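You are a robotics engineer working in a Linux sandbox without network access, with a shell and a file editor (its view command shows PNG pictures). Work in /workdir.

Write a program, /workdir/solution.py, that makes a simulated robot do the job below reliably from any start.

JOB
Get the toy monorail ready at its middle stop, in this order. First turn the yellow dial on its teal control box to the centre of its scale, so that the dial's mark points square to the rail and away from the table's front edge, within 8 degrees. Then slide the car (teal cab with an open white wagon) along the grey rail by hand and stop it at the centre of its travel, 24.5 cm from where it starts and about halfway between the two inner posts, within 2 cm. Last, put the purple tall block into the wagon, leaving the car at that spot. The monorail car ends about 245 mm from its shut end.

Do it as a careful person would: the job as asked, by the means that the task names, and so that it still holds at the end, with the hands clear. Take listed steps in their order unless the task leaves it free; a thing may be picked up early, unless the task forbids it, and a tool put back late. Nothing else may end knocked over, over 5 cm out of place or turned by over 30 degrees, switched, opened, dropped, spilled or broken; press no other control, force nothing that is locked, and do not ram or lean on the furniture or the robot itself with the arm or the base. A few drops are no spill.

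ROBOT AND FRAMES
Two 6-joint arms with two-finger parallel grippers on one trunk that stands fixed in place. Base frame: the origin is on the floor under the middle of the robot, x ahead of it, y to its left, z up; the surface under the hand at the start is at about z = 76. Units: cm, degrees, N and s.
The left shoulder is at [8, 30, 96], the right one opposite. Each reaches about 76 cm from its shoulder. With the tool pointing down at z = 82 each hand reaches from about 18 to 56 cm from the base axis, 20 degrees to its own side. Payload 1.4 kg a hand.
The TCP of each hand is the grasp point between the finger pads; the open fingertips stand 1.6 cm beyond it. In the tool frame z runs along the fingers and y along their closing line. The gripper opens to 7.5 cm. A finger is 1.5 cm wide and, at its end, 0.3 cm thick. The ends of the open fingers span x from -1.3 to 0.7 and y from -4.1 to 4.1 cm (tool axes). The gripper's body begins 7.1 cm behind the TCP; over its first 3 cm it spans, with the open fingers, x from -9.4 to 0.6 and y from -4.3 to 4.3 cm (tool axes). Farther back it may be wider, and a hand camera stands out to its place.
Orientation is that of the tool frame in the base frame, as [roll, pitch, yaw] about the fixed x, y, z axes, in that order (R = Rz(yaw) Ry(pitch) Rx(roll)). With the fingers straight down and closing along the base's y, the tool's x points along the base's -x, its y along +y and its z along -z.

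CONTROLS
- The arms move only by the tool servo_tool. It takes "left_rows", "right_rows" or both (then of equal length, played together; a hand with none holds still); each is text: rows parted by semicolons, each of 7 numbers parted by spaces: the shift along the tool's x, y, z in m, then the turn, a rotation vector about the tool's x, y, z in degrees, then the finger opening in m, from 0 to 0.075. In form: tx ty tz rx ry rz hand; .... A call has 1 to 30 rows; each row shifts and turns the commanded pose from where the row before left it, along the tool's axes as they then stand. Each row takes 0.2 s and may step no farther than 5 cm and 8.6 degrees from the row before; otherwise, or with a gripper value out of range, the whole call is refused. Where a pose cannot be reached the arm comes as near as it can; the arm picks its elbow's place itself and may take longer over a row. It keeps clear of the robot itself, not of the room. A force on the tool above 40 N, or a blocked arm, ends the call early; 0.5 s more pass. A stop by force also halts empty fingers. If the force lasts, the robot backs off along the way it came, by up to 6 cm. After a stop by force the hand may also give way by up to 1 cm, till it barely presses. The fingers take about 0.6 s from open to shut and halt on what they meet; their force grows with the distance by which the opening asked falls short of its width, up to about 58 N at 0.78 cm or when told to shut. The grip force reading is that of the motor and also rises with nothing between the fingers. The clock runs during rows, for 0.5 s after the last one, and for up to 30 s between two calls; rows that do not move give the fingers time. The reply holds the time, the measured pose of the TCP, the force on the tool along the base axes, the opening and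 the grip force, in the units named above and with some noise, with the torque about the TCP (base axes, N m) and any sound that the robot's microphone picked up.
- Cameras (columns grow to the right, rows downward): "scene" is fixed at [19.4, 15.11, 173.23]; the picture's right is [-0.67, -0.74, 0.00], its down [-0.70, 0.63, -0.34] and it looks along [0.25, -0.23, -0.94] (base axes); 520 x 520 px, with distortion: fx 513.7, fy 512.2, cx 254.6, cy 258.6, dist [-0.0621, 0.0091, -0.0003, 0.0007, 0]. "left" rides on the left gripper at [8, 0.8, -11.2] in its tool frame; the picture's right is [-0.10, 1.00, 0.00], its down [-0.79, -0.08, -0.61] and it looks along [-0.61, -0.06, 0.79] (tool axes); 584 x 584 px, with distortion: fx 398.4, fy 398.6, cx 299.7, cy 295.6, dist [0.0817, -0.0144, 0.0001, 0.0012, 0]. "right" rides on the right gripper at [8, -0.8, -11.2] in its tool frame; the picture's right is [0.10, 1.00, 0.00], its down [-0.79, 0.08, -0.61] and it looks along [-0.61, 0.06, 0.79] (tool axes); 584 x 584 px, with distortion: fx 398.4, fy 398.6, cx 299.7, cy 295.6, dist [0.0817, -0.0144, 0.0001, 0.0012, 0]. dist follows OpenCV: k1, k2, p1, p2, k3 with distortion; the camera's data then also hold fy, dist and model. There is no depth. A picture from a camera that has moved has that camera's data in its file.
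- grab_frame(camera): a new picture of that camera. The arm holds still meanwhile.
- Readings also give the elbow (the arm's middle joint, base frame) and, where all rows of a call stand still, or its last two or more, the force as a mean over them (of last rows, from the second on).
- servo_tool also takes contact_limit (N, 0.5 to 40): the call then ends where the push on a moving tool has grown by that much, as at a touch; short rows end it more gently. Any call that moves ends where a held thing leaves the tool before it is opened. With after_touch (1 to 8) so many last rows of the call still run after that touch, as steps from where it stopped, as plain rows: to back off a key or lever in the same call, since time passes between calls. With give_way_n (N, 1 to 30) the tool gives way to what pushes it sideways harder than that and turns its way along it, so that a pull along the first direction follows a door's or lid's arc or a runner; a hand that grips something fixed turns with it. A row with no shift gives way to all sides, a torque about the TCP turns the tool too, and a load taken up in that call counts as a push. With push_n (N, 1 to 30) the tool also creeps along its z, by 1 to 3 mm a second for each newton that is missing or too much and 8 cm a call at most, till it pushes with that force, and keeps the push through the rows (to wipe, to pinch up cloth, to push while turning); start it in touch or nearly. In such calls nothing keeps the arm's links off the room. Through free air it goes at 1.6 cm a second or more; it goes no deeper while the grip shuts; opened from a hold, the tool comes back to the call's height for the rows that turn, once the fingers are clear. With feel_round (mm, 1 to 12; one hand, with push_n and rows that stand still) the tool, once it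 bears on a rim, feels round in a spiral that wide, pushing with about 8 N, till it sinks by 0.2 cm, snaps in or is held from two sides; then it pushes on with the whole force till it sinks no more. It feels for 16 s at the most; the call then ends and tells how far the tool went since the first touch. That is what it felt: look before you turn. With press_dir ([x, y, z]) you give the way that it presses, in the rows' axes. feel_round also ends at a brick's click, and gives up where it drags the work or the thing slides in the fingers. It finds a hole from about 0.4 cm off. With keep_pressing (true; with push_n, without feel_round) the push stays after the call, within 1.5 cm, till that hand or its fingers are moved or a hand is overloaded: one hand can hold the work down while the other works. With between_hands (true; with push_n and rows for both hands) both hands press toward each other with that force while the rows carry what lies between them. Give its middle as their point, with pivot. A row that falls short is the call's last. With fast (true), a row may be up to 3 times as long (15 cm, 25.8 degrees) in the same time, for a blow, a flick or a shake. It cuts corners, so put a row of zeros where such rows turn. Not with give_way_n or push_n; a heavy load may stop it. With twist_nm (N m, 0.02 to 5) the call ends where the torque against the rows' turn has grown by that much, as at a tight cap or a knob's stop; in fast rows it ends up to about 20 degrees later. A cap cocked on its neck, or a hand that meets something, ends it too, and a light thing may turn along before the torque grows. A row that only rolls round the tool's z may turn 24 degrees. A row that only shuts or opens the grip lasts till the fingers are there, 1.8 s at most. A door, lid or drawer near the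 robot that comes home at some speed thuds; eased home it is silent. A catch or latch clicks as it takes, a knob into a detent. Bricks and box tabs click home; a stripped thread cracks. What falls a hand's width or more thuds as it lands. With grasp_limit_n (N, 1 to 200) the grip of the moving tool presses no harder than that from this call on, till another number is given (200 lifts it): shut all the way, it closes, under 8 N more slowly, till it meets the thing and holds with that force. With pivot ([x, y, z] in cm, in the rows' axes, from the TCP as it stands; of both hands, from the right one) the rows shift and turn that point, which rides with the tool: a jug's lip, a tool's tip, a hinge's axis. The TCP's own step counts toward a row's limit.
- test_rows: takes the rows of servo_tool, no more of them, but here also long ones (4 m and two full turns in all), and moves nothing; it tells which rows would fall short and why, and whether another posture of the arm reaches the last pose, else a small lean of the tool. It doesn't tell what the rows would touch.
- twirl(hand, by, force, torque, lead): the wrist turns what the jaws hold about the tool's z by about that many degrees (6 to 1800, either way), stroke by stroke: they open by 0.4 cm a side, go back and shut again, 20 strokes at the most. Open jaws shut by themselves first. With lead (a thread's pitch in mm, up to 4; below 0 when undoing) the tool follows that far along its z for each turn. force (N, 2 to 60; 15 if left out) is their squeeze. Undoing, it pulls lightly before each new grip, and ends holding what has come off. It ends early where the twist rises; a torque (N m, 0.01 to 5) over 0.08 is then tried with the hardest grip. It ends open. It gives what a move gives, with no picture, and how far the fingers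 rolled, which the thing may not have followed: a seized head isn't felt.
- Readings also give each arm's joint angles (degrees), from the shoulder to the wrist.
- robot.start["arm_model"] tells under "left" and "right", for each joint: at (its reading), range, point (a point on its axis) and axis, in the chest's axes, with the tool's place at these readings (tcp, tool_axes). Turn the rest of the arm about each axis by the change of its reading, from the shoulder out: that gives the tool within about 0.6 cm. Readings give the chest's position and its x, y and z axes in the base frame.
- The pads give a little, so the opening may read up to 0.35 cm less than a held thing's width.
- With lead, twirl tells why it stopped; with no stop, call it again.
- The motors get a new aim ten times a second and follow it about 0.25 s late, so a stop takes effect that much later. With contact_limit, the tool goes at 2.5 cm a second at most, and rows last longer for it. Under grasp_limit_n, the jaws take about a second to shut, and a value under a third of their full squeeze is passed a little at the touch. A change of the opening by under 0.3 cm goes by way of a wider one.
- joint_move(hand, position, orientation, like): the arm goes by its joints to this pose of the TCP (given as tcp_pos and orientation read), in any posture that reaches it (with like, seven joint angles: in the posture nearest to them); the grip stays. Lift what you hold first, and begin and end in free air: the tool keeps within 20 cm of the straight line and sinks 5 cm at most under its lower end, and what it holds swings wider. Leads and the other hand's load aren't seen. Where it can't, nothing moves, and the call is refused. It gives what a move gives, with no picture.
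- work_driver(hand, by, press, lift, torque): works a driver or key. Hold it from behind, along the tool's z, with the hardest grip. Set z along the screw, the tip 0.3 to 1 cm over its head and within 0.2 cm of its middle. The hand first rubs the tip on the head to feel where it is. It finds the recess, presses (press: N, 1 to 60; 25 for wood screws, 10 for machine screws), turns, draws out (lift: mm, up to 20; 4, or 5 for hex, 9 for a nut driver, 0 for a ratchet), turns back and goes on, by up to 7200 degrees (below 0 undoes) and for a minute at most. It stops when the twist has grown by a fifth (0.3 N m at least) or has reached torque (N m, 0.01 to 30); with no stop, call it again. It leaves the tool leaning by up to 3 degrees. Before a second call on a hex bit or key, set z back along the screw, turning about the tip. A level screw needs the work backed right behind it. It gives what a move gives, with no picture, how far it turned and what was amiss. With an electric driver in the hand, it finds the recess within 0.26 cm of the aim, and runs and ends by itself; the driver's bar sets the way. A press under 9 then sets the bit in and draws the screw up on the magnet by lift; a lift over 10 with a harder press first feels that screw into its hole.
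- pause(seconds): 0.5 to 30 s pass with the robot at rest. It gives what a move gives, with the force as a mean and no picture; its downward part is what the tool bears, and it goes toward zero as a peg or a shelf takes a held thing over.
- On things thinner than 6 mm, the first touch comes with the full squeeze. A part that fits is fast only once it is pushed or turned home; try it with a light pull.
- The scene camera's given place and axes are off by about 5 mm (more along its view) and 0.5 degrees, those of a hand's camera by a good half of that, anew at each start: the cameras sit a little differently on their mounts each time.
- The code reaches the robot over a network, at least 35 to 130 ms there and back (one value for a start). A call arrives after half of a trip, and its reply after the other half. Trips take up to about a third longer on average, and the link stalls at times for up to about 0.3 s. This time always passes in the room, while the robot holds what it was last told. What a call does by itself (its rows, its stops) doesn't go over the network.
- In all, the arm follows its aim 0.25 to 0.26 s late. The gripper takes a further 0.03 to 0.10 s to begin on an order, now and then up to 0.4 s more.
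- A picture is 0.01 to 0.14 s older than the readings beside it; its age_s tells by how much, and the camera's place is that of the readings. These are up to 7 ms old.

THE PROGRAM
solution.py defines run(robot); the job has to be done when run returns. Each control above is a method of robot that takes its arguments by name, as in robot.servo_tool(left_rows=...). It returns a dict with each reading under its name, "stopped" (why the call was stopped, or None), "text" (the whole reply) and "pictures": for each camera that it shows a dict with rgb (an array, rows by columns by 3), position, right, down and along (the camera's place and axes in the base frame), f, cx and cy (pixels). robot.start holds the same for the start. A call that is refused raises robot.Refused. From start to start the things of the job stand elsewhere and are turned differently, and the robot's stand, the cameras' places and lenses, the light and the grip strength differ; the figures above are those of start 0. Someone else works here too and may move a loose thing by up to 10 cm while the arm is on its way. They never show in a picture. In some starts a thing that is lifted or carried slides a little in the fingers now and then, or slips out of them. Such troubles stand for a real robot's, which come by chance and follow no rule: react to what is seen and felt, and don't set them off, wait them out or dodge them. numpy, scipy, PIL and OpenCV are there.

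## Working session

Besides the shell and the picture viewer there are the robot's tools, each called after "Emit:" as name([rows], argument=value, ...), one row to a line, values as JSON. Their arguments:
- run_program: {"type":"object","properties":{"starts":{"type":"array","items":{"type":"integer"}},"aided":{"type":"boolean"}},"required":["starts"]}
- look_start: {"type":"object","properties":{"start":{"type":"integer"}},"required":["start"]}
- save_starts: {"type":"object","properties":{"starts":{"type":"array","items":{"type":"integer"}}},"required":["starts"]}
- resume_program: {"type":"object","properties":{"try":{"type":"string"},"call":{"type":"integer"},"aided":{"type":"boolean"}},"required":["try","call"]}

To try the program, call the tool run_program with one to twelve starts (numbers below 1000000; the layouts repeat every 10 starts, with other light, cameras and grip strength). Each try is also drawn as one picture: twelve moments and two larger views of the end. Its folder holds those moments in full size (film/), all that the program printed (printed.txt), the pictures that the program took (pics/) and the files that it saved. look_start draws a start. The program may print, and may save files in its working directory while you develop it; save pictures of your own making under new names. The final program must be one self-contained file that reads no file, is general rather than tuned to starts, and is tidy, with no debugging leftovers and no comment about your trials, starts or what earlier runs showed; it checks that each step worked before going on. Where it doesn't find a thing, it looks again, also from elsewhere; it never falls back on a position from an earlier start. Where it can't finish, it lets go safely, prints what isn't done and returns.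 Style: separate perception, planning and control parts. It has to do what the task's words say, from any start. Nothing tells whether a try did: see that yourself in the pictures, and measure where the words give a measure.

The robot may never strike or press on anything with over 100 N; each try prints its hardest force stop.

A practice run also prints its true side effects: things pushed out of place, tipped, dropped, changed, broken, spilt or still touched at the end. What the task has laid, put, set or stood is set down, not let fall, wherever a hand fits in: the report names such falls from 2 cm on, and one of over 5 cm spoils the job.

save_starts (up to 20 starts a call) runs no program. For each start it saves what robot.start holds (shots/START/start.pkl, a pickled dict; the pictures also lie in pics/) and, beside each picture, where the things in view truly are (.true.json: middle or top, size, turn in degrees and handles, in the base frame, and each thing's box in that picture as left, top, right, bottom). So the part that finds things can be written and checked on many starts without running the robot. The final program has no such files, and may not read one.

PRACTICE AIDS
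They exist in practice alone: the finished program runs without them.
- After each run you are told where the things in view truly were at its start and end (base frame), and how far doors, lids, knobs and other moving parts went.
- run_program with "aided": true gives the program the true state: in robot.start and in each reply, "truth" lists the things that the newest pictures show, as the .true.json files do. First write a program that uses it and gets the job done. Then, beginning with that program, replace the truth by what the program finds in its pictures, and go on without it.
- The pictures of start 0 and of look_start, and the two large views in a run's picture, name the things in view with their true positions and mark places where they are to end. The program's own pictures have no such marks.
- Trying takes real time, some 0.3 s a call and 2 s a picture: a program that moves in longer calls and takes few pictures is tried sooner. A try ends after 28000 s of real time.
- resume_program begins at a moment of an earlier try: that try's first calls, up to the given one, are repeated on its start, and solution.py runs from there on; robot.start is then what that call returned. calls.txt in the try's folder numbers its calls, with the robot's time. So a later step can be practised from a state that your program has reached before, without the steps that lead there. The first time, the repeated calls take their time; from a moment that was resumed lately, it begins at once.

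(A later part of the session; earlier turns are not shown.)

```bash
cd /workdir; wc dev/parts/*; cat dev/parts/1_head.py dev/parts/2_perception.py
```

```text
  114   528  4098 dev/parts/1_head.py
  393  2570 21295 dev/parts/2_perception.py
  267  1604 12770 dev/parts/3_planning.py
  162   747  7500 dev/parts/4_control.py
  298  1270 12611 dev/parts/5_job.py
 1234  6719 58274 total
"""Readies the toy monorail: centres the dial, slides the car to mid-travel and loads the purple block.

Lengths are in cm and angles in degrees; poses are 4 x 4 matrices. The rail frame has its origin on the
table under the dial, x along the rail away from the control box, y toward the table's front edge, z up.
"""
import itertools
from dataclasses import dataclass, replace
from functools import lru_cache

import cv2
import numpy as np
from scipy import ndimage, optimize
from scipy.spatial.transform import Rotation


# ---------------------------------------------------------------------------------------------------
# The job and the shapes of its things (boxes are pairs of opposite corners)
# ---------------------------------------------------------------------------------------------------

GOAL_TRAVEL, FULL_TRAVEL = 24.5, 49.0
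# The errors aimed for, and the largest accepted: the job's own, less what the measure may be off.
TRAVEL_AIM, TRAVEL_LIMIT = 1.0, 1.4
DIAL_AIM, DIAL_LIMIT = 3.0, 6.0
TABLE_HEIGHT = 76.0

TABLE_EDGE = 17.0
TABLE = ((-100, -20, -12), (76, TABLE_EDGE + 1.5, 0))
CONTROL_BOX = ((-5, -4.45, 0.6), (5, 4.45, 3.95))
DIAL_RADIUS, DIAL_TOP = 1.4, 6.1
RAIL = ((8, -1, 4.8), (70, 1, 5.8))
BUFFER = ((8.1, -1.2, 5.8), (8.8, 1.2, 7.4))
POST_PLACES = (10, 28, 48, 68)
POSTS = [((x - 1, -1.2, 0), (x + 1, 1.2, 4.8)) for x in POST_PLACES]
FEET = [((x - 2, -4, 0), (x + 2, 4, 0.6)) for x in POST_PLACES]

CHASSIS = ((9.02, -2, 4.85), (19.98, 2, 7.05))
CAB = ((16, -2, 7.05), (19.98, 2, 10.15))
WAGON = ((9.2, -2.5, 7.1), (15.6, 2.5, 9.05))
WAGON_HOLD = ((9.5, -2.2, 7.4), (15.3, 2.2, 9.05))
WAGON_WALLS = [((9.2, -2.5, 7.1), (9.5, 2.5, 9.05)), ((15.3, -2.5, 7.1), (15.6, 2.5, 9.05)),
               ((9.2, -2.5, 7.1), (15.6, -2.2, 9.05)), ((9.2, 2.2, 7.1), (15.6, 2.5, 9.05))]

BLOCK_STANDING, BLOCK_LYING = (2.97, 1.97, 2.83), (2.9, 2.9, 1.97)

FULLY_OPEN = 7.5
FINGER_FRONT = 0.6
# Cuts through a finger in the tool frame: z, x of its back edge, thickness.
FINGER_CUTS = np.array([(1.6, -0.65, 0.26), (-1.1, -2.6, 0.72), (-4.0, -5.3, 1.93), (-7.0, -9.4, 3.1)])
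GRIPPER_BODY = ((-9.4, -4.3, -10), (0.6, 4.3, -7.1))


# ---------------------------------------------------------------------------------------------------
# Geometry
# ---------------------------------------------------------------------------------------------------

UP = np.array([0.0, 0.0, 1.0])


def make_pose(position=(0, 0, 0), rotation=np.eye(3)):
    pose = np.eye(4)
    pose[:3, :3], pose[:3, 3] = rotation, position
    return pose


def turn(rotation_vector):
    return Rotation.from_rotvec(rotation_vector, degrees=True).as_matrix()


def turn_vector(rotation):
    return Rotation.from_matrix(rotation).as_rotvec(degrees=True)


def to_world(pose, points):
    return np.asarray(points, float) @ pose[:3, :3].T + pose[:3, 3]


def to_local(pose, points):
    return (np.asarray(points, float) - pose[:3, 3]) @ pose[:3, :3]


def shifted(pose, shift):
    return make_pose(pose[:3, 3] + shift, pose[:3, :3])


def bearing(vector):
    return np.degrees(np.arctan2(vector[1], vector[0]))


def wrap(angle):
    return (angle + 180) % 360 - 180


def corners(box):
    return np.array(list(itertools.product(*zip(*box))), float)


def along_rail(boxes, travel):
    return list(np.array(boxes, float) + (travel, 0, 0))


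def box_distance(points, boxes):
    """Distance of each point from the nearest of the boxes, negative inside."""
    boxes = np.asarray(boxes, float)
    gaps = np.maximum(boxes[:, 0] - points[:, None], points[:, None] - boxes[:, 1])
    return (np.linalg.norm(np.maximum(gaps, 0), axis=2) + np.minimum(gaps.max(2), 0)).min(1)


def finger_edges(opening, side, depths):
    """Tool-frame points on a finger's outer front, inner front and inner back edge."""
    back, thickness = (np.interp(-depths, -FINGER_CUTS[:, 0], FINGER_CUTS[:, k]) for k in (1, 2))
    front, inner = np.full(len(depths), FINGER_FRONT), np.full(len(depths), side * opening / 2)
    return np.c_[front, inner + side * thickness, depths], np.c_[front, inner, depths], np.c_[back, inner, depths]


# ---------------------------------------------------------------------------------------------------
# Perception
# ---------------------------------------------------------------------------------------------------

# A face seen more aslant than this cosine mirrors its surroundings, so its colour tells nothing.
GRAZING = {"teal": 0.27}
# How far a fit may leave its guess: along, then about, the thing's own axes.
SLACK_FREE = (1.5, 1.5, 1.5, 2, 2, 2)
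SLACK_RESTING = (2, 2, 0.4, 1, 1, 20)
SLACK_ON_TABLE = (2, 2, 0.02, 0.05, 0.05, 10)
SLACK_HELD = (0.1, 0.1, 0.5, 0.7, 1.5, 0.5)


def sample(image, pixels):
    """Bilinear samples of an image at (column, row) positions."""
    if image.ndim == 3:
        return np.stack([sample(image[..., k], pixels) for k in range(image.shape[2])], -1)
    return ndimage.map_coordinates(image, [pixels[..., 1], pixels[..., 0]], float, order=1, mode="nearest")


def white_balanced(rgb):
    """The picture with the beige table made grey."""
    red, green, blue = np.moveaxis(rgb, 2, 0)
    table = (70 < red) & (red < 245) & (0.58 * red < green) & (green < red) & (np.abs(blue - 0.58 * green) < 0.16 * green)
    return rgb / np.median(rgb[table] / green[table, None], 0) if table.any() else rgb


def colour_masks(balanced):
    red, green, blue = np.moveaxis(cv2.GaussianBlur(balanced, (0, 0), 0.8) + 4, 2, 0)
    purple = (blue * red > 1.15 * green ** 2) & (1.04 * green < red) & (red < 2.8 * green) & (green < 140)
    vivid = ndimage.binary_opening(purple & (blue * red > 1.5 * green ** 2) & (blue > 1.25 * green) & (blue > 0.65 * red))
    patches, count = ndimage.label(ndimage.binary_fill_holes(ndimage.binary_opening(purple)))
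    mostly_vivid = np.r_[0, ndimage.mean(vivid, patches, np.arange(1, count + 1))] > 0.2
    return {"teal": (green > 1.3 * red) & (red < 150) & (0.75 * green - 11 < blue) & (blue < 1.55 * green),
            "yellow": (red > 0.74 * green) & (green > 0.4 * red) & (blue < 0.82 * green),
            "purple": mostly_vivid[patches]}


class View:
    """A picture with its camera's pose; `clear` marks the pixels that the gripper leaves free."""

    def __init__(self, picture, correction=np.eye(4)):
        self.rgb = np.asarray(picture["rgb"], np.float32)
        axes = np.column_stack([picture["right"], picture["down"], picture["along"]])
        self.pose = correction @ make_pose(picture["position"], Rotation.from_matrix(axes).as_matrix())
        self.focal = np.array([picture["f"], picture.get("fy", picture["f"])])
        self.middle = np.array([picture["cx"], picture["cy"]])
        self.distortion = picture.get("dist", np.zeros(5))
        self.clear = np.zeros(self.rgb.shape[:2], bool)
        self.clear[3:-3, 3:-3] = True
        self.balanced = white_balanced(self.rgb)
        self.masks = colour_masks(self.balanced)

    def _distort(self, flat):
        k1, k2, p1, p2, k3 = self.distortion
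        x, y = flat[..., 0], flat[..., 1]
        r2 = x * x + y * y
        gain = 1 + r2 * (k1 + r2 * (k2 + r2 * k3))
        return np.stack([x * gain + 2 * p1 * x * y + p2 * (r2 + 2 * x * x),
                         y * gain + 2 * p2 * x * y + p1 * (r2 + 2 * y * y)], -1)

    def project(self, points):
        local = to_local(self.pose, points)
        flat = np.clip(local[..., :2] / np.maximum(local[..., 2:], 0.5), -1.5, 1.5)
        return self._distort(flat) * self.focal + self.middle

    def rays(self, pixels):
        flat = seen = (np.asarray(pixels, float) - self.middle) / self.focal
        for _ in range(5):
            flat = flat + seen - self._distort(flat)
        rays = np.concatenate([flat, np.ones_like(flat[..., :1])], -1) @ self.pose[:3, :3].T
        return rays / np.linalg.norm(rays, axis=-1, keepdims=True)

    def on_level(self, pixels, height):
        """Where the pixels' rays are at this height above the table."""
        rays = self.rays(pixels)
        return self.pose[:3, 3] + rays * (TABLE_HEIGHT + height - self.pose[2, 3]) / np.minimum(rays[..., 2:], -1e-3)

    def blobs(self, colour, height):
        """The patches of a colour, largest first, as (middle, area, pixels), if they are at this height."""
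        mask = cv2.morphologyEx((self.masks[colour] & self.clear).astype(np.uint8), cv2.MORPH_OPEN, np.ones((3, 3)))
        count, labels, stats, middles = cv2.connectedComponentsWithStats(mask)
        found = []
        for k in range(1, count):
            if stats[k, cv2.CC_STAT_AREA] >= 15:
                middle = self.on_level(middles[k], height)
                area = stats[k, cv2.CC_STAT_AREA] * to_local(self.pose, middle)[2] ** 2 / self.focal.prod()
                found.append((middle, area, np.argwhere(labels == k)[:, ::-1]))
        return sorted(found, key=lambda blob: -blob[1])

    def top_face(self, colour, pixels, height):
        """The middle and the points of a patch's well-lit part, which from above is its top face."""
        glow = self.balanced[pixels[:, 1], pixels[:, 0]] @ {"teal": (-1, 1, 0), "purple": (0, -1, 1)}[colour]
        points = self.on_level(pixels[glow > 0.55 * np.percentile(glow, 80)], height)
        return points.mean(0), points

    def cover(self, points):
        """Marks the convex body with these corners as hiding what lies behind it."""
        hull = cv2.convexHull(np.round(self.project(points)).astype(np.int32))
        hidden = cv2.fillConvexPoly(np.zeros(self.clear.shape, np.uint8), hull, 1)
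        self.clear &= cv2.dilate(hidden, np.ones((7, 7))) == 0


class Shape:
    """Boxes in a thing's own frame: the painted ones show its colour, the plain ones only hide it."""

    def __init__(self, colour, painted, plain=()):
        self.colour, self.painted = colour, len(painted)
        self.boxes = np.array([*painted, *plain], float)
        self.size = np.ptp(self.boxes.reshape(-1, 3), axis=0)
        points, directions = [], []
        for (low, high), axis in itertools.product(self.boxes, np.eye(3)):
            for corner in np.unique(corners((low, high - axis * (high - low))), axis=0):
                for distance in np.arange(0.3, axis @ (high - low) - 0.25, 0.2):
                    points.append(corner + distance * axis)
                    directions.append(axis)
        self.edge_points, self.edge_directions = np.array(points), np.array(directions)

    def cast(self, view, pose, pixels):
        """For each pixel: whether it shows the colour (1, 0, or 0.5 for maybe), and the thing's distance."""
        rays = view.rays(pixels) @ pose[:3, :3] + 1e-12
        reach = (self.boxes - to_local(pose, view.pose[:3, 3])) / rays[..., None, None, :]
        enter, leave = reach.min(-2).max(-1), reach.max(-2).min(-1)
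        distances = np.where((enter < leave) & (enter > 0), enter, np.inf)
        box, distance = distances.argmin(-1), distances.min(-1)
        face = np.take_along_axis(reach.min(-2).argmax(-1), box[..., None], -1)
        facing = np.abs(np.take_along_axis(rays, face, -1)[..., 0])
        return (np.isfinite(distance) & (box < self.painted)) * np.where(facing > GRAZING.get(self.colour, 0), 1, 0.5), distance

    def hides(self, view, pose, points):
        distance = self.cast(view, pose, view.project(points))[1]
        return distance < np.linalg.norm(points - view.pose[:3, 3], axis=-1) - 0.1

    def outline(self, view, pose):
        """The edge points that bound the colour in this view, with their outward normals in the picture."""
        points = to_world(pose, self.edge_points)
        pixels = view.project(points)
        tangents = view.project(to_world(pose, self.edge_points + 0.01 * self.edge_directions)) - pixels
        normals = tangents[:, ::-1] * (1, -1) / (np.linalg.norm(tangents, axis=1, keepdims=True) + 1e-9)
        outward = self.cast(view, pose, pixels - normals)[0] - self.cast(view, pose, pixels + normals)[0]
        keep = (np.abs(outward) == 1) & ~self.hides(view, pose, points) & (sample(view.clear, pixels) > 0.99)
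        return self.edge_points[keep], (normals * outward[:, None])[keep]

    def render(self, view, pose, border):
        """A grid of pixels round the thing, with what `cast` tells of each."""
        ends = view.project(to_world(pose, corners((self.boxes.min((0, 1)), self.boxes.max((0, 1))))))
        last = np.array(view.clear.shape[::-1]) - 1
        low = np.clip(ends.min(0) - border, 0, last).astype(int)
        high = np.clip(ends.max(0) + border, 0, last).astype(int)
        step = 1 + (high - low).max() // 130
        grid = np.stack(np.meshgrid(*(np.arange(a, b + 1, step) for a, b in zip(low, high))), -1)
        return (grid, *self.cast(view, pose, grid))


BOX_SHAPE = Shape("teal", [CONTROL_BOX])
CAR_SHAPE = Shape("teal", [CHASSIS, CAB], [WAGON])
BOX_AND_CAR_SHAPE = Shape("teal", [CONTROL_BOX, CHASSIS, CAB], [WAGON])


def block_shape(size):
    return Shape("purple", [np.outer((-0.5, 0.5), size)])


@dataclass
class Sighting:
    """A shape, where it was seen, and how well it covers the colour there (0 to 1)."""
    shape: Shape
    pose: np.ndarray
    match: float = 0.0


def edge_offsets(view, colour, pixels, normals, reach):
    """How far along each normal the colour ends, to a fraction of a pixel, and whether it clearly does."""
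    steps = np.arange(-reach - 3, reach + 4)
    profile = sample(view.masks[colour], pixels[:, None] + steps[:, None] * normals[:, None])
    drop = ndimage.correlate1d(profile, np.array([1, 1, 1, 0, -1, -1, -1]) / 3, axis=1)[:, 3:-3]
    best = (drop - 0.3 * np.abs(steps[3:-3]) / reach).argmax(1)
    ends = pixels + steps[3 + best, None] * normals
    fine = np.arange(-3.5, 2.6, 0.5)
    colours = sample(view.rgb, ends[:, None] + fine[:, None] * normals[:, None])
    slope = np.sum((colours[:, 2:] - colours[:, :-2]) ** 2, axis=2) + 1e-6
    weight = np.maximum(slope - 0.4 * slope.max(1, keepdims=True), 0)
    found = (drop[np.arange(len(best)), best] > 0.55) & (sample(view.clear, ends + 2 * normals) > 0.99)
    return steps[3 + best] + weight @ fine[1:-1] / weight.sum(1), found


def overlap(view, shape, pose, screen=None):
    """Shared part of the area that the shape should fill and the area that its colour does fill."""
    grid, expected, distance = shape.render(view, pose, 6)
    seen, usable = (mask[grid[..., 1], grid[..., 0]] for mask in (view.masks[shape.colour], view.clear))
    if screen:
        expected *= screen.shape.cast(view, screen.pose, grid)[1] > distance - 0.1
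    return np.sum((expected > 0) & seen & usable) / max(np.sum(((expected == 1) | seen) & usable), 30)


def fit(view, shape, guess, slack, reaches=(14, 10, 7, 5, 4, 4), screen=None):
    """Moves the shape from its guessed pose till its outline lies on the edges of its colour."""
    def moved(change):
        return guess @ make_pose(centre + change[:3], turn(change[3:])) @ make_pose(-centre)

    centre, change = shape.boxes.mean((0, 1)), np.zeros(6)
    stiffness = np.diag(1 / np.array(slack, float))
    for reach in reaches:
        points, normals = shape.outline(view, moved(change))
        if screen:
            shown = ~screen.shape.hides(view, screen.pose, to_world(moved(change), points))
            points, normals = points[shown], normals[shown]
        pixels = view.project(to_world(moved(change), points))
        offsets, found = edge_offsets(view, shape.colour, pixels, normals, reach)
        if found.sum() < 10:
            return Sighting(shape, guess)
        slopes = np.stack([np.sum((view.project(to_world(moved(change + nudge), points)) - pixels) * normals, 1) / 0.01
                           for nudge in 0.01 * np.eye(6)], 1)
        step = np.zeros(6)
        for spread in np.linspace(reach, reach / 5, 6):
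            weight = 0.5 * found / np.hypot(1, (offsets - slopes @ step) / spread)
            step = np.linalg.lstsq(np.vstack([slopes * weight[:, None], stiffness]),
                                   np.r_[offsets * weight, -stiffness @ change], rcond=None)[0]
        change += step
    return Sighting(shape, moved(change), overlap(view, shape, moved(change), screen))


def find_near(view, shape, guess, slack=SLACK_FREE, screen=None):
    """Finds a thing within a few cm of its guessed pose in a hand camera's view, if nearly all of it is in view."""
    grid, expected, _ = shape.render(view, guess, 15)
    if expected.sum() < 50:
        return Sighting(shape, guess)
    evidence = np.where(view.clear, view.masks[shape.colour] - 0.3, 0).astype(np.float32)
    template = np.zeros_like(evidence)
    template[grid[..., 1], grid[..., 0]] = expected - 0.4
    scores = cv2.matchTemplate(np.pad(evidence, 90), template, cv2.TM_CCORR)
    centre = to_world(guess, shape.boxes.mean((0, 1)))
    ray = view.rays(view.project(centre) + cv2.minMaxLoc(scores)[3] - 90)
    seen = view.pose[:3, 3] + ray * np.linalg.norm(centre - view.pose[:3, 3])
    thing = fit(view, shape, shifted(guess, seen - centre), slack, (18, 14, 10, 7, 5, 4, 4), screen)
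    pixels = view.project(to_world(thing.pose, shape.edge_points))
    in_view = np.all((pixels >= 0) & (pixels < view.clear.shape[::-1]), axis=1)
    return thing if in_view.mean() > 0.8 else Sighting(shape, guess)


def find_monorail(view):
    """The rail frame, from the teal box that bears a yellow dial and the car at its shut end; or None."""
    for _, area, pixels in view.blobs("teal", CONTROL_BOX[1][2]):
        face = cv2.fillConvexPoly(np.zeros(view.clear.shape, np.uint8), cv2.convexHull(pixels.astype(np.int32)), 1)
        knob = ndimage.binary_erosion(face, iterations=5) & view.masks["yellow"] & (view.rgb[..., 0] > 100)
        if not 45 < area < 200 or knob.sum() < 25:
            continue
        dial = view.on_level(np.argwhere(knob).mean(0)[::-1], DIAL_TOP - 0.2)
        guesses = [make_pose((*dial[:2], TABLE_HEIGHT), turn(yaw * UP)) for yaw in range(0, 360, 3)]
        guess = max(guesses, key=lambda pose: overlap(view, CAR_SHAPE, pose))
        rail = fit(view, BOX_AND_CAR_SHAPE, guess, SLACK_ON_TABLE, (8, 6, 4, 4)).pose
        if overlap(view, BOX_SHAPE, rail) > 0.65 and overlap(view, CAR_SHAPE, rail) > 0.4:
            return rail
    return None


def find_cab(view, rail):
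    """The middle of the cab's roof in the scene view; None if it isn't in plain sight."""
    for _, area, pixels in view.blobs("teal", CAB[1][2]):
        middle, roof = view.top_face("teal", pixels, CAB[1][2])
        travel, aside, _ = to_local(rail, middle) - np.mean(CAB, 0)
        extent = np.sqrt(12) * to_local(rail, roof).std(0)[:2]
        if abs(aside) < 3 and -3 < travel < FULL_TRAVEL + 3 and np.allclose(extent, np.ptp(CAB, axis=0)[:2], atol=0.6):
            return middle
    return None


def read_dial(view, box):
    """The angle, counter-clockwise from above, from the scale's centre to the dial's mark; or None."""
    ticks = np.arange(-2.4, 2.4, 0.03)
    grid = np.stack(np.meshgrid(ticks, ticks, [DIAL_TOP]), -1)[:, :, 0]
    red, green, blue = np.moveaxis(sample(view.balanced, view.project(to_world(box, grid))), 2, 0)
    yellow = largest_region((red > 1.3 * blue + 5) & (red > 0.74 * green))
    if yellow.sum() < 3000:
        return None
    hull = cv2.convexHull(np.argwhere(yellow)[:, ::-1].astype(np.int32))
    knob = cv2.fillConvexPoly(np.zeros(yellow.shape, np.uint8), hull, 1) > 0
    face = ndimage.binary_erosion(knob, iterations=5)
    paleness = (blue - np.median(blue[face])) * face
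    mark = largest_region(paleness > 0.45 * paleness.max())
    if paleness.max() < 10 or not 60 < mark.sum() < 600:
        return None
    spreads, axes = np.linalg.eigh(np.cov(grid[mark].T, aweights=paleness[mark] - 0.4 * paleness.max()))
    return wrap(2 * (bearing(axes[:, 2]) + 90)) / 2 if spreads[2] > 4 * spreads[1] else None


def largest_region(mask):
    labels, count = ndimage.label(mask)
    return labels == 1 + np.bincount(labels.ravel())[1:].argmax() if count else mask


def monorail_screen(rail, travel):
    """The parts of the monorail that may hide the block."""
    return Sighting(Shape(None, [], [RAIL, *POSTS, *along_rail([CHASSIS, CAB, *WAGON_WALLS], travel)]), rail)


def purple_patch(view, rail, travel):
    """The block's pixels and the height of what it rests on, the table or the wagon's floor; or None."""
    for middle, area, pixels in view.blobs("purple", 1.5):
        sight_line = to_local(rail, [view.on_level(pixels.mean(0), height) for height in np.arange(9.4, 10.5, 0.2)])
        if not 2 < area < 45:
            continue
        if box_distance(sight_line * (1, 1, 0) + (-travel, 0, 8), [WAGON]).min() < 0:
            return pixels, WAGON_HOLD[0][2]
        if box_distance(to_local(rail, [middle]), [TABLE])[0] < 2.5:
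            return pixels, 0.0
    return None


def spot_block(view, rail, travel):
    """The block's rough pose in the scene view; or None."""
    patch = purple_patch(view, rail, travel)
    if patch is None:
        return None
    middle, top = view.top_face("purple", patch[0], patch[1] + BLOCK_STANDING[2])
    side = cv2.minAreaRect(top[:, :2].astype(np.float32))[2]
    rotation = max((turn((side + extra) * UP) for extra in (0, 90)), key=lambda r: np.std(top @ r[:, 0]))
    return Sighting(block_shape(BLOCK_STANDING), make_pose(middle - BLOCK_STANDING[2] / 2 * UP, rotation))


def measure_block(view, rail, travel):
    """The block, standing or lying, that best explains the purple in a hand camera's view; or None."""
    patch = purple_patch(view, rail, travel)
    if patch is None:
        return None
    screen, sightings = monorail_screen(rail, travel), []
    for size in (BLOCK_STANDING, BLOCK_LYING):
        shape, centre = block_shape(size), view.on_level(patch[0].mean(0), patch[1] + size[2] / 2)
        guesses = [make_pose(centre, turn(yaw * UP)) for yaw in range(0, 90 if size[0] == size[1] else 180, 15)]
        guesses.sort(key=lambda guess: -overlap(view, shape, guess, screen))
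        sightings += [fit(view, shape, guess, SLACK_RESTING, screen=screen) for guess in guesses[:4]]
    best = max(sightings, key=lambda block: block.match + 0.01 * block.shape.size[2])
    return best if best.match > 0.6 else None


def follow_block(view, block, rail, travel):
    """The block measured anew from close by; None if it is no longer about where and as it was."""
    seen = find_near(view, block.shape, block.pose, SLACK_RESTING, monorail_screen(rail, travel))
    change = np.linalg.inv(block.pose) @ seen.pose
    unmoved = np.linalg.norm(change[:3, 3]) < 2.5 and abs(bearing(change[:3, 0])) < 18
    return seen if unmoved and seen.match > 0.72 else None


def find_clutter(view, rail, with_block):
    """Rail-frame points on the loose things that lie before the rail, with or without the purple block."""
    spots = np.stack(np.meshgrid(np.arange(-20, 72, 0.25), np.arange(6.5, TABLE_EDGE - 1, 0.25), [0.7]), -1)[:, :, 0]
    pixels = view.project(to_world(rail, spots))
    colours = np.log(sample(view.rgb, pixels) + 20)
    loose = np.abs(colours - ndimage.median_filter(colours, (1, 61, 1))).max(2) > 0.27
    if not with_block:
        loose &= ~ndimage.binary_dilation(sample(view.masks["purple"], pixels) > 0, np.ones((3, 3)), iterations=4)
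    return spots[ndimage.binary_opening(loose & (sample(view.clear, pixels) > 0.99), np.ones((2, 2)))][::5]


def measure_load(view, tool, held):
    """The held block as it lies in the tool frame after any slide between the fingers; or None."""
    guesses = [shifted(tool @ held.pose, slide * UP) for slide in np.arange(-1.6, 1.3, 0.2)]
    block = fit(view, held.shape, max(guesses, key=lambda pose: overlap(view, held.shape, pose)), SLACK_HELD)
    return Sighting(block.shape, np.linalg.inv(tool) @ block.pose, block.match) if block.match > 0.72 else None


def find_mount_error(views):
    """How far the hand's camera sits from its given place, from the open fingers' outline.

    The views are posed in the tool frame, and so is the result.
    """
    camera = views[0]
    points, normals = [], []
    for side in (-1, 1):
        outer, inner, back = finger_edges(FULLY_OPEN, side, np.linspace(1.6, -3.5, 25))
        chain = np.vstack([outer[:0:-1], np.linspace(outer[0], inner[0], 6), back[1:18]])
        tangents = np.gradient(camera.project(chain), axis=0)
        points.append(chain)
        normals.append(side * tangents[:, ::-1] * (-1, 1) / np.linalg.norm(tangents, axis=1, keepdims=True))
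    points, normals = np.vstack(points), np.vstack(normals)
    images = [view.rgb.sum(2) for view in views]

    def contrast(errors, gap):
        pixels = camera.project(points - (errors @ camera.pose[:3, :3].T)[..., None, :])
        total = 0
        for image in images:
            inside, outside, backdrop = (sample(image, pixels + k * normals) for k in (-gap, gap, 4))
            total += np.clip((outside - inside) / (np.maximum(backdrop, outside) + 60), -0.1, 1).mean(-1)
        return total

    across = np.arange(-1.2, 1.21, 0.08)
    grid = np.array(list(itertools.product(across, across, np.arange(-1.5, 1.51, 0.3))))
    rough = grid[contrast(grid, 2.5).argmax()]
    best = optimize.minimize(lambda error: -contrast(error, 1.0), rough, method="Nelder-Mead",
                             options={"initial_simplex": rough + np.vstack([np.zeros(3), np.diag([0.04, 0.04, 0.15])])})
    return camera.pose[:3, :3] @ best.x if -best.fun > 0.08 else np.zeros(3)
```

```bash
cd /workdir; cat dev/parts/3_planning.py dev/parts/4_control.py
```

```text
# ---------------------------------------------------------------------------------------------------
# Planning
# ---------------------------------------------------------------------------------------------------

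POINTING_DOWN = np.diag([-1.0, 1.0, -1.0])
PINCH_POINT = np.array([0, 0, 0.7])
FINGERTIP = np.array([FINGER_FRONT, 0, FINGER_CUTS[0, 0]])
# Balls (x, y, z, radius in the tool frame) round the hand's camera and the corners of its body.
HAND_BALLS = np.array([(9.4, 0, -13, 2.4), (8, 0, -11.2, 2.0), *itertools.product((0.6, -9.4), (-5, 0, 5), [-7.1], [1])])
# Room left at the lower and upper end of each joint's range; the elbow's keeps it from straightening.
JOINT_RESERVE = np.array([(5, 5), (5, 5), (46, 5), (4, 4), (8, 8), (6, 6)])
LEAST_RESERVE = 0.6
CRUISE_HEIGHT = TABLE_HEIGHT + 15
DIAL_OPENING = 2 * DIAL_RADIUS + 2.2
PICK_PLAY, RELEASE_PLAY = 2.2, 0.7


@dataclass(frozen=True)
class Caution:
    """The share of the joints' reserve that a plan keeps, and how tall it takes loose things to be."""
    reserve: float
    clutter_height: float


# Plans are tried with each of these in turn.
CAUTIONS = (Caution(1.0, 3.0), Caution(0.86, 1.6), Caution(0.72, 0.0))


class Kinematics:
    """One arm's joints, in the frame of its readings."""

    def __init__(self, model, chest):
        self.moving = np.linalg.norm(model["axis"], axis=1) > 0.5
        self.rest, self.limits, points, axes = (np.array(model[key], float)[self.moving]
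                                                for key in ("at", "range", "point", "axis"))
        self.points, self.axes = to_world(chest, points), axes @ chest[:3, :3].T
        self.rest_pose = chest @ make_pose(model["tcp"], Rotation.from_matrix(model["tool_axes"]).inv().as_matrix())

    def forward(self, joints):
        """The tool's pose, and how it shifts and turns for a degree of each joint."""
        link, points, axes = np.eye(4), [], []
        for point, axis, rotation in zip(self.points, self.axes, turn(self.axes * np.c_[joints - self.rest])):
            points.append(to_world(link, point))
            axes.append(link[:3, :3] @ axis)
            link = link @ make_pose(point - rotation @ point, rotation)
        tool = link @ self.rest_pose
        return tool, np.hstack([np.radians(np.cross(axes, tool[:3, 3] - points)), axes]).T

    def solve(self, pose, reserve):
        """Joint angles for this pose of the tool, or None if it is out of reach."""
        low, high = (self.limits + reserve * JOINT_RESERVE * (1, -1)).T
        weight = np.array([1, 1, 1, 0.3, 0.3, 0.3])
        joints = self.rest.copy()
        joints[0] = np.sign(self.axes[0, 2]) * self.outward(pose[:3, 3])
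        for _ in range(12):
            tool, jacobian = self.forward(joints)
            error = weight * np.r_[pose[:3, 3] - tool[:3, 3], turn_vector(pose[:3, :3] @ tool[:3, :3].T)]
            if np.linalg.norm(error) < 0.02:
                return joints
            step = np.linalg.lstsq(jacobian * weight[:, None], error, rcond=None)[0]
            joints = np.clip(joints + step * min(1, 25 / np.abs(step).max()), low, high)
        return None

    def outward(self, point):
        return bearing(point - self.points[0])


@dataclass
class Site:
    """Where the monorail stands, how far its car is from the shut end, and where loose things lie."""
    rail: np.ndarray
    travel: float
    clutter: np.ndarray

    @property
    def car(self):
        return self.rail @ make_pose((self.travel, 0, 0))

    @property
    def facing(self):
        """The bearing square to the rail and away from the table's front edge."""
        return bearing(-self.rail[:3, 1])

    @property
    def wagon_floor(self):
        return to_world(self.car, (np.mean(WAGON_HOLD, 0)[0], 0, WAGON_HOLD[0][2]))

    def clearance(self, tool, opening, caution):
        """The gap between the hand and the table, the monorail or the loose things."""
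        fingers = np.vstack([edge for side in (-1, 1) for edge in finger_edges(opening, side, np.linspace(1.6, -7, 23))])
        balls = np.vstack([np.c_[fingers, np.zeros(len(fingers))], HAND_BALLS])
        solids = [TABLE, CONTROL_BOX, RAIL, BUFFER, *POSTS, *FEET, *along_rail([CHASSIS, CAB, *WAGON_WALLS], self.travel)]
        solids += [((x - 0.4, y - 0.4, 0), (x + 0.4, y + 0.4, caution.clutter_height)) for x, y, _ in self.clutter]
        return np.min(box_distance(to_local(self.rail, to_world(tool, balls[:, :3])), solids) - balls[:, 3])

    def holds(self, block):
        """Whether the block stands or lies in the wagon."""
        along, aside, height = (block.pose[:3, 3] - self.wagon_floor) @ self.rail[:3, :3]
        return abs(along) < 2.3 and abs(aside) < 1.7 and abs(height - block.shape.size[2] / 2) < 1.1


def attitude(heading, tilt):
    """The tool with its closing line level and its fingers leaning from straight down toward a heading."""
    return turn(heading * UP) @ turn((0, -tilt, 0)) @ POINTING_DOWN


def tool_at(point, rotation, tool_point=PINCH_POINT):
    return make_pose(point - rotation @ tool_point, rotation)


def swung(pose, centre, angle):
    """The pose turned about the upright through a point."""
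    return make_pose(centre, turn(angle * UP)) @ make_pose(-centre) @ pose


def workable(arm, site, tool, opening, headroom, caution):
    """Whether the hand reaches this pose, and is free at it, coming down from so much higher."""
    poses = [shifted(tool, height * UP) for height in np.linspace(0, headroom, 3)]
    return (all(arm.reaches(pose, caution.reserve) for pose in poses[::-2])
            and all(site.clearance(pose, opening, caution) > 0.15 for pose in poses))


def plan_park(arm, spread=60):
    """A pose drawn in to the shoulder and turned outward, away from the scene camera's view and the other arm."""
    shoulder = arm.kinematics.points[0]
    heading = spread * np.sign(shoulder[1])
    return make_pose(shoulder + turn(heading * UP) @ (20, 0, 4), attitude(heading, 0))


def nearest_first(arms, point):
    return sorted(arms, key=lambda arm: np.linalg.norm(arm.kinematics.points[0] - point))


def plan_dial_grip(arms, site):
    """The arm and the pose in the middle of its turn of the dial; or None."""
    knob = to_world(site.rail, (DIAL_TOP - 0.3) * UP)
    stances = sorted(itertools.product(range(-90, 91, 15), range(5, 61, 5)), key=lambda s: abs(s[0]) / 3 + abs(s[1] - 15))
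    for caution, (skew, tilt), arm in itertools.product(CAUTIONS, stances, nearest_first(arms, knob)):
        grip = tool_at(knob, attitude(site.facing + skew, tilt))
        if all(workable(arm, site, swung(grip, knob, angle), DIAL_OPENING, 7, caution) for angle in (-32, 0, 32)):
            return arm, grip
    return None


def plan_push(arm, site, travel, way, gap):
    """The pose of the shut fingers at a gap from the wagon's rear wall, with the car at this travel; or None.

    To push forward (way 1) they stand behind the wall, above the buffer while it is near; to push back, inside.
    """
    if way > 0:
        along, height = WAGON[0][0] - gap, np.interp(travel, (2, 4), (8.2, 7.7))
    else:
        along, height = WAGON_HOLD[0][0] + gap, 8.3
    moved_on = replace(site, travel=travel + 0.8 * way)
    stances = sorted(itertools.product(range(-60, 61, 10), range(10, 77, 3)), key=lambda s: abs(s[0]) / 3 + abs(s[1] - 25))
    for caution, (skew, tilt) in itertools.product(CAUTIONS, stances):
        tip = to_world(site.rail, (travel + along, -way * np.sin(np.radians(tilt)), height))
        tool = tool_at(tip, attitude(site.facing + skew, tilt), FINGERTIP)
        if workable(arm, moved_on, tool, 0, 4, caution):
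            return tool
    return None


def plan_stops(travel):
    """The places on the way to the goal at which the car is measured anew."""
    way = GOAL_TRAVEL - travel
    lengths = [abs(way)] if abs(way) < 8 else [2, *np.linspace(4, abs(way) - 2, 2 + int(abs(way) // 10)), abs(way)]
    return travel + np.sign(way) * np.array(lengths)


def seat_rotations(site):
    return np.array([attitude(site.facing + skew, tilt) for skew in range(-60, 61, 5) for tilt in range(10, 81, 5)])


def seat_costs(site, rotations, held):
    """For each rotation of the tool: the lower, the more upright the held block and the more room in the wagon."""
    tools = site.rail[:3, :3].T @ rotations
    blocks = np.abs(tools @ held.pose[:3, :3])
    room = np.min(np.ptp(WAGON_HOLD, axis=0)[:2] - blocks[:, :2] @ (held.shape.size * (1, 1, 0.6)), axis=1) / 2
    lean, skew, tilt = np.degrees(np.arccos(np.clip([blocks[:, 2].max(1), np.abs(tools[:, 0, 1]), -tools[:, 2, 2]], 0, 1)))
    return 0.02 * lean + 0.002 * skew + 0.003 * np.abs(tilt - 30) - np.minimum(room, 0.9)


def seat_pose(site, rotation, held):
    """The tool pose of this rotation that stands the held block on the middle of the wagon's floor."""
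    ends = to_world(make_pose(rotation=rotation) @ held.pose, corners(held.shape.boxes[0]))
    ends = ends[np.argsort(ends[:, 2])]
    foot = 0.75 * ends[:4].mean(0) + 0.25 * ends[4:].mean(0)
    return make_pose(site.wagon_floor - (*foot[:2], ends[0, 2]), rotation)


def plan_seat(arm, site, held):
    """The tool's rotation for setting the held block down in the wagon; or None."""
    rotations = seat_rotations(site)
    costs = seat_costs(site, rotations, held)
    for caution, k in sorted(itertools.product(CAUTIONS, range(len(costs))), key=lambda c: costs[c[1]] - c[0].reserve):
        seat = shifted(seat_pose(site, rotations[k], held), 0.8 * UP)
        if workable(arm, site, seat, held.shape.size[1] + RELEASE_PLAY, 2.5, caution):
            return rotations[k]
    return None


def plan_approach(site, seat):
    """A pose before the wagon's near wall, and one from which the hand's camera has the whole car in view."""
    tilt = np.degrees(np.arccos(-seat[2, 2]))
    return [shifted(seat, 4 * UP + back * site.rail[:3, 1]) for back in (7, np.interp(tilt, (30, 65), (0, 7)))]


def plan_lift(site, tool, goal, opening):
    """The lowest pose above the tool from which the straight way to the goal is free."""
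    for height in range(3, 14):
        raised = shifted(tool, height * UP)
        path = [raised, *straight_path(raised, goal, 2)[:-1]]
        if raised[2, 3] > goal[2, 3] or min(site.clearance(pose, opening, CAUTIONS[0]) for pose in path) > 2.5:
            break
    return raised


def grip_on(block, quarter, tilt):
    """A pose that pinches the block's upper part, and the block as it then lies in the tool frame."""
    size = block.shape.size[[1, 0, 2]] if quarter % 2 else block.shape.size
    faced = block.pose @ make_pose(rotation=turn(90 * quarter * UP))
    pinch = to_world(faced, (max(size[2] - 0.9, 1.5) - size[2] / 2) * UP)
    tool = tool_at(pinch, attitude(bearing(faced[:3, 0]), tilt))
    return tool, Sighting(block_shape(size), np.linalg.inv(tool) @ faced)


def plan_pick(arm, site, block):
    """The quarter and tilt of the grip (see `grip_on`) that suits the later setting down best; or None."""
    rotations = seat_rotations(site)

    @lru_cache(maxsize=None)
    def seats(k, caution):
        return arm.reaches(tool_at(site.wagon_floor + 5 * UP, rotations[k]), caution.reserve)

    for caution in CAUTIONS:
        rated = []
        for choice in itertools.product(range(4), range(0, 71, 5)):
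            tool, held = grip_on(block, *choice)
            if workable(arm, site, tool, held.shape.size[1] + PICK_PLAY, 5, caution):
                costs = seat_costs(site, rotations, held)
                twist = abs(wrap(bearing(-tool[:3, 0]) - arm.kinematics.outward(tool[:3, 3])))
                cost = next((costs[k] for k in costs.argsort() if seats(k, caution)), np.inf)
                rated.append((cost + 0.003 * twist, choice))
        if rated and min(rated)[0] < (0.3 if caution is CAUTIONS[0] else 2):
            return min(rated)[1]
    return None


def plan_lookout(arm, point):
    """A pose from which the hand's camera looks down on this point as steeply as it can; or None."""
    for tilt, distance in itertools.product(range(0, 61, 10), (12, 15, 19)):
        tool = tool_at(point, attitude(arm.kinematics.outward(point), tilt), (-distance / 5, 0, distance))
        if tool[2, 3] > CRUISE_HEIGHT - 2 and arm.reaches(tool, CAUTIONS[1].reserve):
            return tool
    return None


def straight_path(start, end, step):
    """Poses at even steps along the straight line, without the first."""
    rotation = turn_vector(end[:3, :3] @ start[:3, :3].T)
    shift = end[:3, 3] - start[:3, 3]
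    count = int(np.ceil(max(1, np.linalg.norm(shift) / step, np.linalg.norm(rotation) / min(7.5, 4 * step))))
    return [make_pose(start[:3, 3] + part * shift, turn(part * rotation) @ start[:3, :3])
            for part in np.arange(1, count + 1) / count]


# ---------------------------------------------------------------------------------------------------
# Control
# ---------------------------------------------------------------------------------------------------

TOUCH_LIMIT = 30
DIAL_SQUEEZE, BLOCK_SQUEEZE = 25, 35


class Setback(Exception):
    """An attempt went wrong in a way that another attempt may mend."""


class Arm:
    """Moves one hand. Its poses are true ones: the readings, corrected by what its camera last saw."""

    def __init__(self, robot, side):
        self.robot, self.side, self.reply = robot, side, robot.start
        chest = make_pose(robot.start["chest position"], np.transpose(robot.start["chest axes"]))
        self.kinematics = Kinematics(robot.start["arm_model"][side], chest)
        self.offset, self.lean, self.mount_error = np.zeros(3), np.eye(3), None
        self.opening = FULLY_OPEN
        self.carrying = False
        self.first_view = View(robot.start["pictures"][side], np.linalg.inv(self.reading))

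    @property
    def reading(self):
        rotation = Rotation.from_euler("xyz", self.reply[f"{self.side}_orientation"], degrees=True)
        return make_pose(self.reply[f"{self.side}_tcp_pos"], rotation.as_matrix())

    @property
    def pose(self):
        return make_pose(self.reading[:3, 3] + self.offset, self.lean @ self.reading[:3, :3])

    @property
    def width(self):
        return self.reply[f"{self.side}_width"]

    def as_read(self, pose):
        return make_pose(pose[:3, 3] - self.offset, self.lean.T @ pose[:3, :3])

    def reaches(self, pose, reserve):
        return self.kinematics.solve(self.as_read(pose), reserve) is not None

    def miss(self, pose):
        """How far the hand is from a pose; height counts half."""
        return np.linalg.norm((self.pose - pose)[:3, 3] * (1, 1, 0.5))

    def look(self):
        """A view from the hand's camera; the first one, taken with open fingers, also finds how the camera sits."""
        self.come_to_rest()
        picture = self.robot.grab_frame(camera=self.side)["pictures"][self.side]
        to_tool = np.linalg.inv(self.reading)
        if self.mount_error is None:
            self.mount_error = find_mount_error([View(picture, to_tool), self.first_view])
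        view = View(picture, self.pose @ make_pose(self.mount_error) @ to_tool)
        if not self.carrying:
            for side in (-1, 1):
                view.cover(to_world(self.pose, np.vstack(finger_edges(self.width, side, FINGER_CUTS[:, 0]))))
        view.cover(to_world(self.pose, corners(GRIPPER_BODY)))
        return view

    def relocate(self, seen, true):
        """Corrects the hand's pose so that a thing seen at one pose comes to lie at its true one."""
        pose = true @ np.linalg.inv(seen) @ self.pose
        offset, lean = pose[:3, 3] - self.reading[:3, 3], pose[:3, :3] @ self.reading[:3, :3].T
        if np.linalg.norm(offset) > 6 or np.linalg.norm(turn_vector(lean)) > 14:
            raise Setback("the hand's camera disagrees with the arm's readings")
        self.offset, self.lean = offset, lean

    def _take_in(self, reply):
        """Keeps a reply's readings, and reports a stop or a lost block."""
        self.reply, least_width = reply, min(BLOCK_STANDING) - 0.6
        if self.carrying and (reply["stopped"] or self.width < least_width):
            self.reply = self.robot.pause(seconds=1)
            self.carrying = self.width > least_width
            if not self.carrying:
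                raise Setback("the block slipped out of the fingers")
        if reply["stopped"]:
            raise Setback(reply["stopped"])

    def _play(self, path, **options):
        """Sends poses, given as read, as rows of steps."""
        rows = []
        for start, end in zip([self.reading, *path], path):
            step = np.linalg.inv(start) @ end
            rows.append(" ".join(f"{v:.5f}" for v in (*step[:3, 3] / 100, *turn_vector(step[:3, :3]), self.opening / 100)))
        for first in range(0, len(rows), 30):
            self._take_in(self.robot.servo_tool(**{f"{self.side}_rows": "; ".join(rows[first:first + 30])}, **options))

    def come_to_rest(self):
        for _ in range(6):
            before = self.pose
            self._take_in(self.robot.pause(seconds=0.5))
            if self.miss(before) < 0.15:
                break

    def move(self, *poses, gently=False):
        """Goes through the poses on straight lines; gently, it goes slowly and stops if it meets something."""
        if not self.reaches(poses[-1], LEAST_RESERVE):
            raise Setback("the pose is out of reach")
        path = [self.reading]
        for pose in poses:
            path += straight_path(path[-1], self.as_read(pose), 1.0 if gently else 1.5)
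        self._play(path[1:], **({"contact_limit": TOUCH_LIMIT} if gently else {}))

    def settle(self, pose, within, tries=2, gently=False):
        """Goes to the pose and takes up what the soft joints leave undone."""
        for _ in range(tries):
            if self.miss(pose) > within:
                self.move(pose, gently=gently)
                if self.miss(pose) > max(within, 0.4):
                    self.come_to_rest()

    def lower(self, pose):
        """Comes down on a pose in stages, so that the joints' lag is put right before the last stretch."""
        for height in (1.7, 0.7):
            if self.pose[2, 3] - pose[2, 3] > height + 0.4:
                self.settle(shifted(pose, height * UP), 0.25, gently=True)
        self.settle(pose, 0.15, gently=True)

    def _overhead(self, pose):
        """The highest pose within easy reach straight above this one, up to the cruising height."""
        raised = (shifted(pose, lift * UP) for lift in np.arange(CRUISE_HEIGHT - pose[2, 3], 0, -1))
        return next((high for high in raised if self.reaches(high, CAUTIONS[-1].reserve)), pose)

    def travel(self, pose):
        """Goes up, across by the joints, and down to a pose in free air."""
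        goal = self.kinematics.solve(self.as_read(self._overhead(pose)), LEAST_RESERVE)
        if goal is None:
            raise Setback("the pose is out of reach")
        self.settle(self._overhead(self.pose), 0.8)
        joints = np.array(self.reply[f"{self.side}_joint angles"])[self.kinematics.moving]
        path = [self.reading]
        for part in np.linspace(0, 1, 2 + int(np.abs(goal - joints).max() / 5))[1:]:
            path += straight_path(path[-1], self.kinematics.forward(joints + part * (goal - joints))[0], 4.5)
        self._play(path[1:])
        self.settle(pose, 0.8)

    def park(self):
        if self.miss(plan_park(self)) > 3:
            self.travel(plan_park(self))

    def set_fingers(self, opening, squeeze=None):
        if opening != self.opening:
            self.opening = opening
            self._play([self.reading] * 3, **({"grasp_limit_n": squeeze} if squeeze else {}))

    def pinch(self, width, squeeze):
        """Shuts the fingers on a thing of this width; if they meet none, they open again."""
        opening = self.opening
        self.set_fingers(0, squeeze)
        if abs(self.width - width) > 0.5:
            self.set_fingers(opening)
            raise Setback("the fingers missed their hold")

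    def release(self):
        """Opens the fingers a little and draws them up and off what they held."""
        self.carrying = False
        self.set_fingers(min(self.width + RELEASE_PLAY, FULLY_OPEN))
        self.settle(shifted(self.pose, 3.3 * UP), 0.4, gently=True)
```

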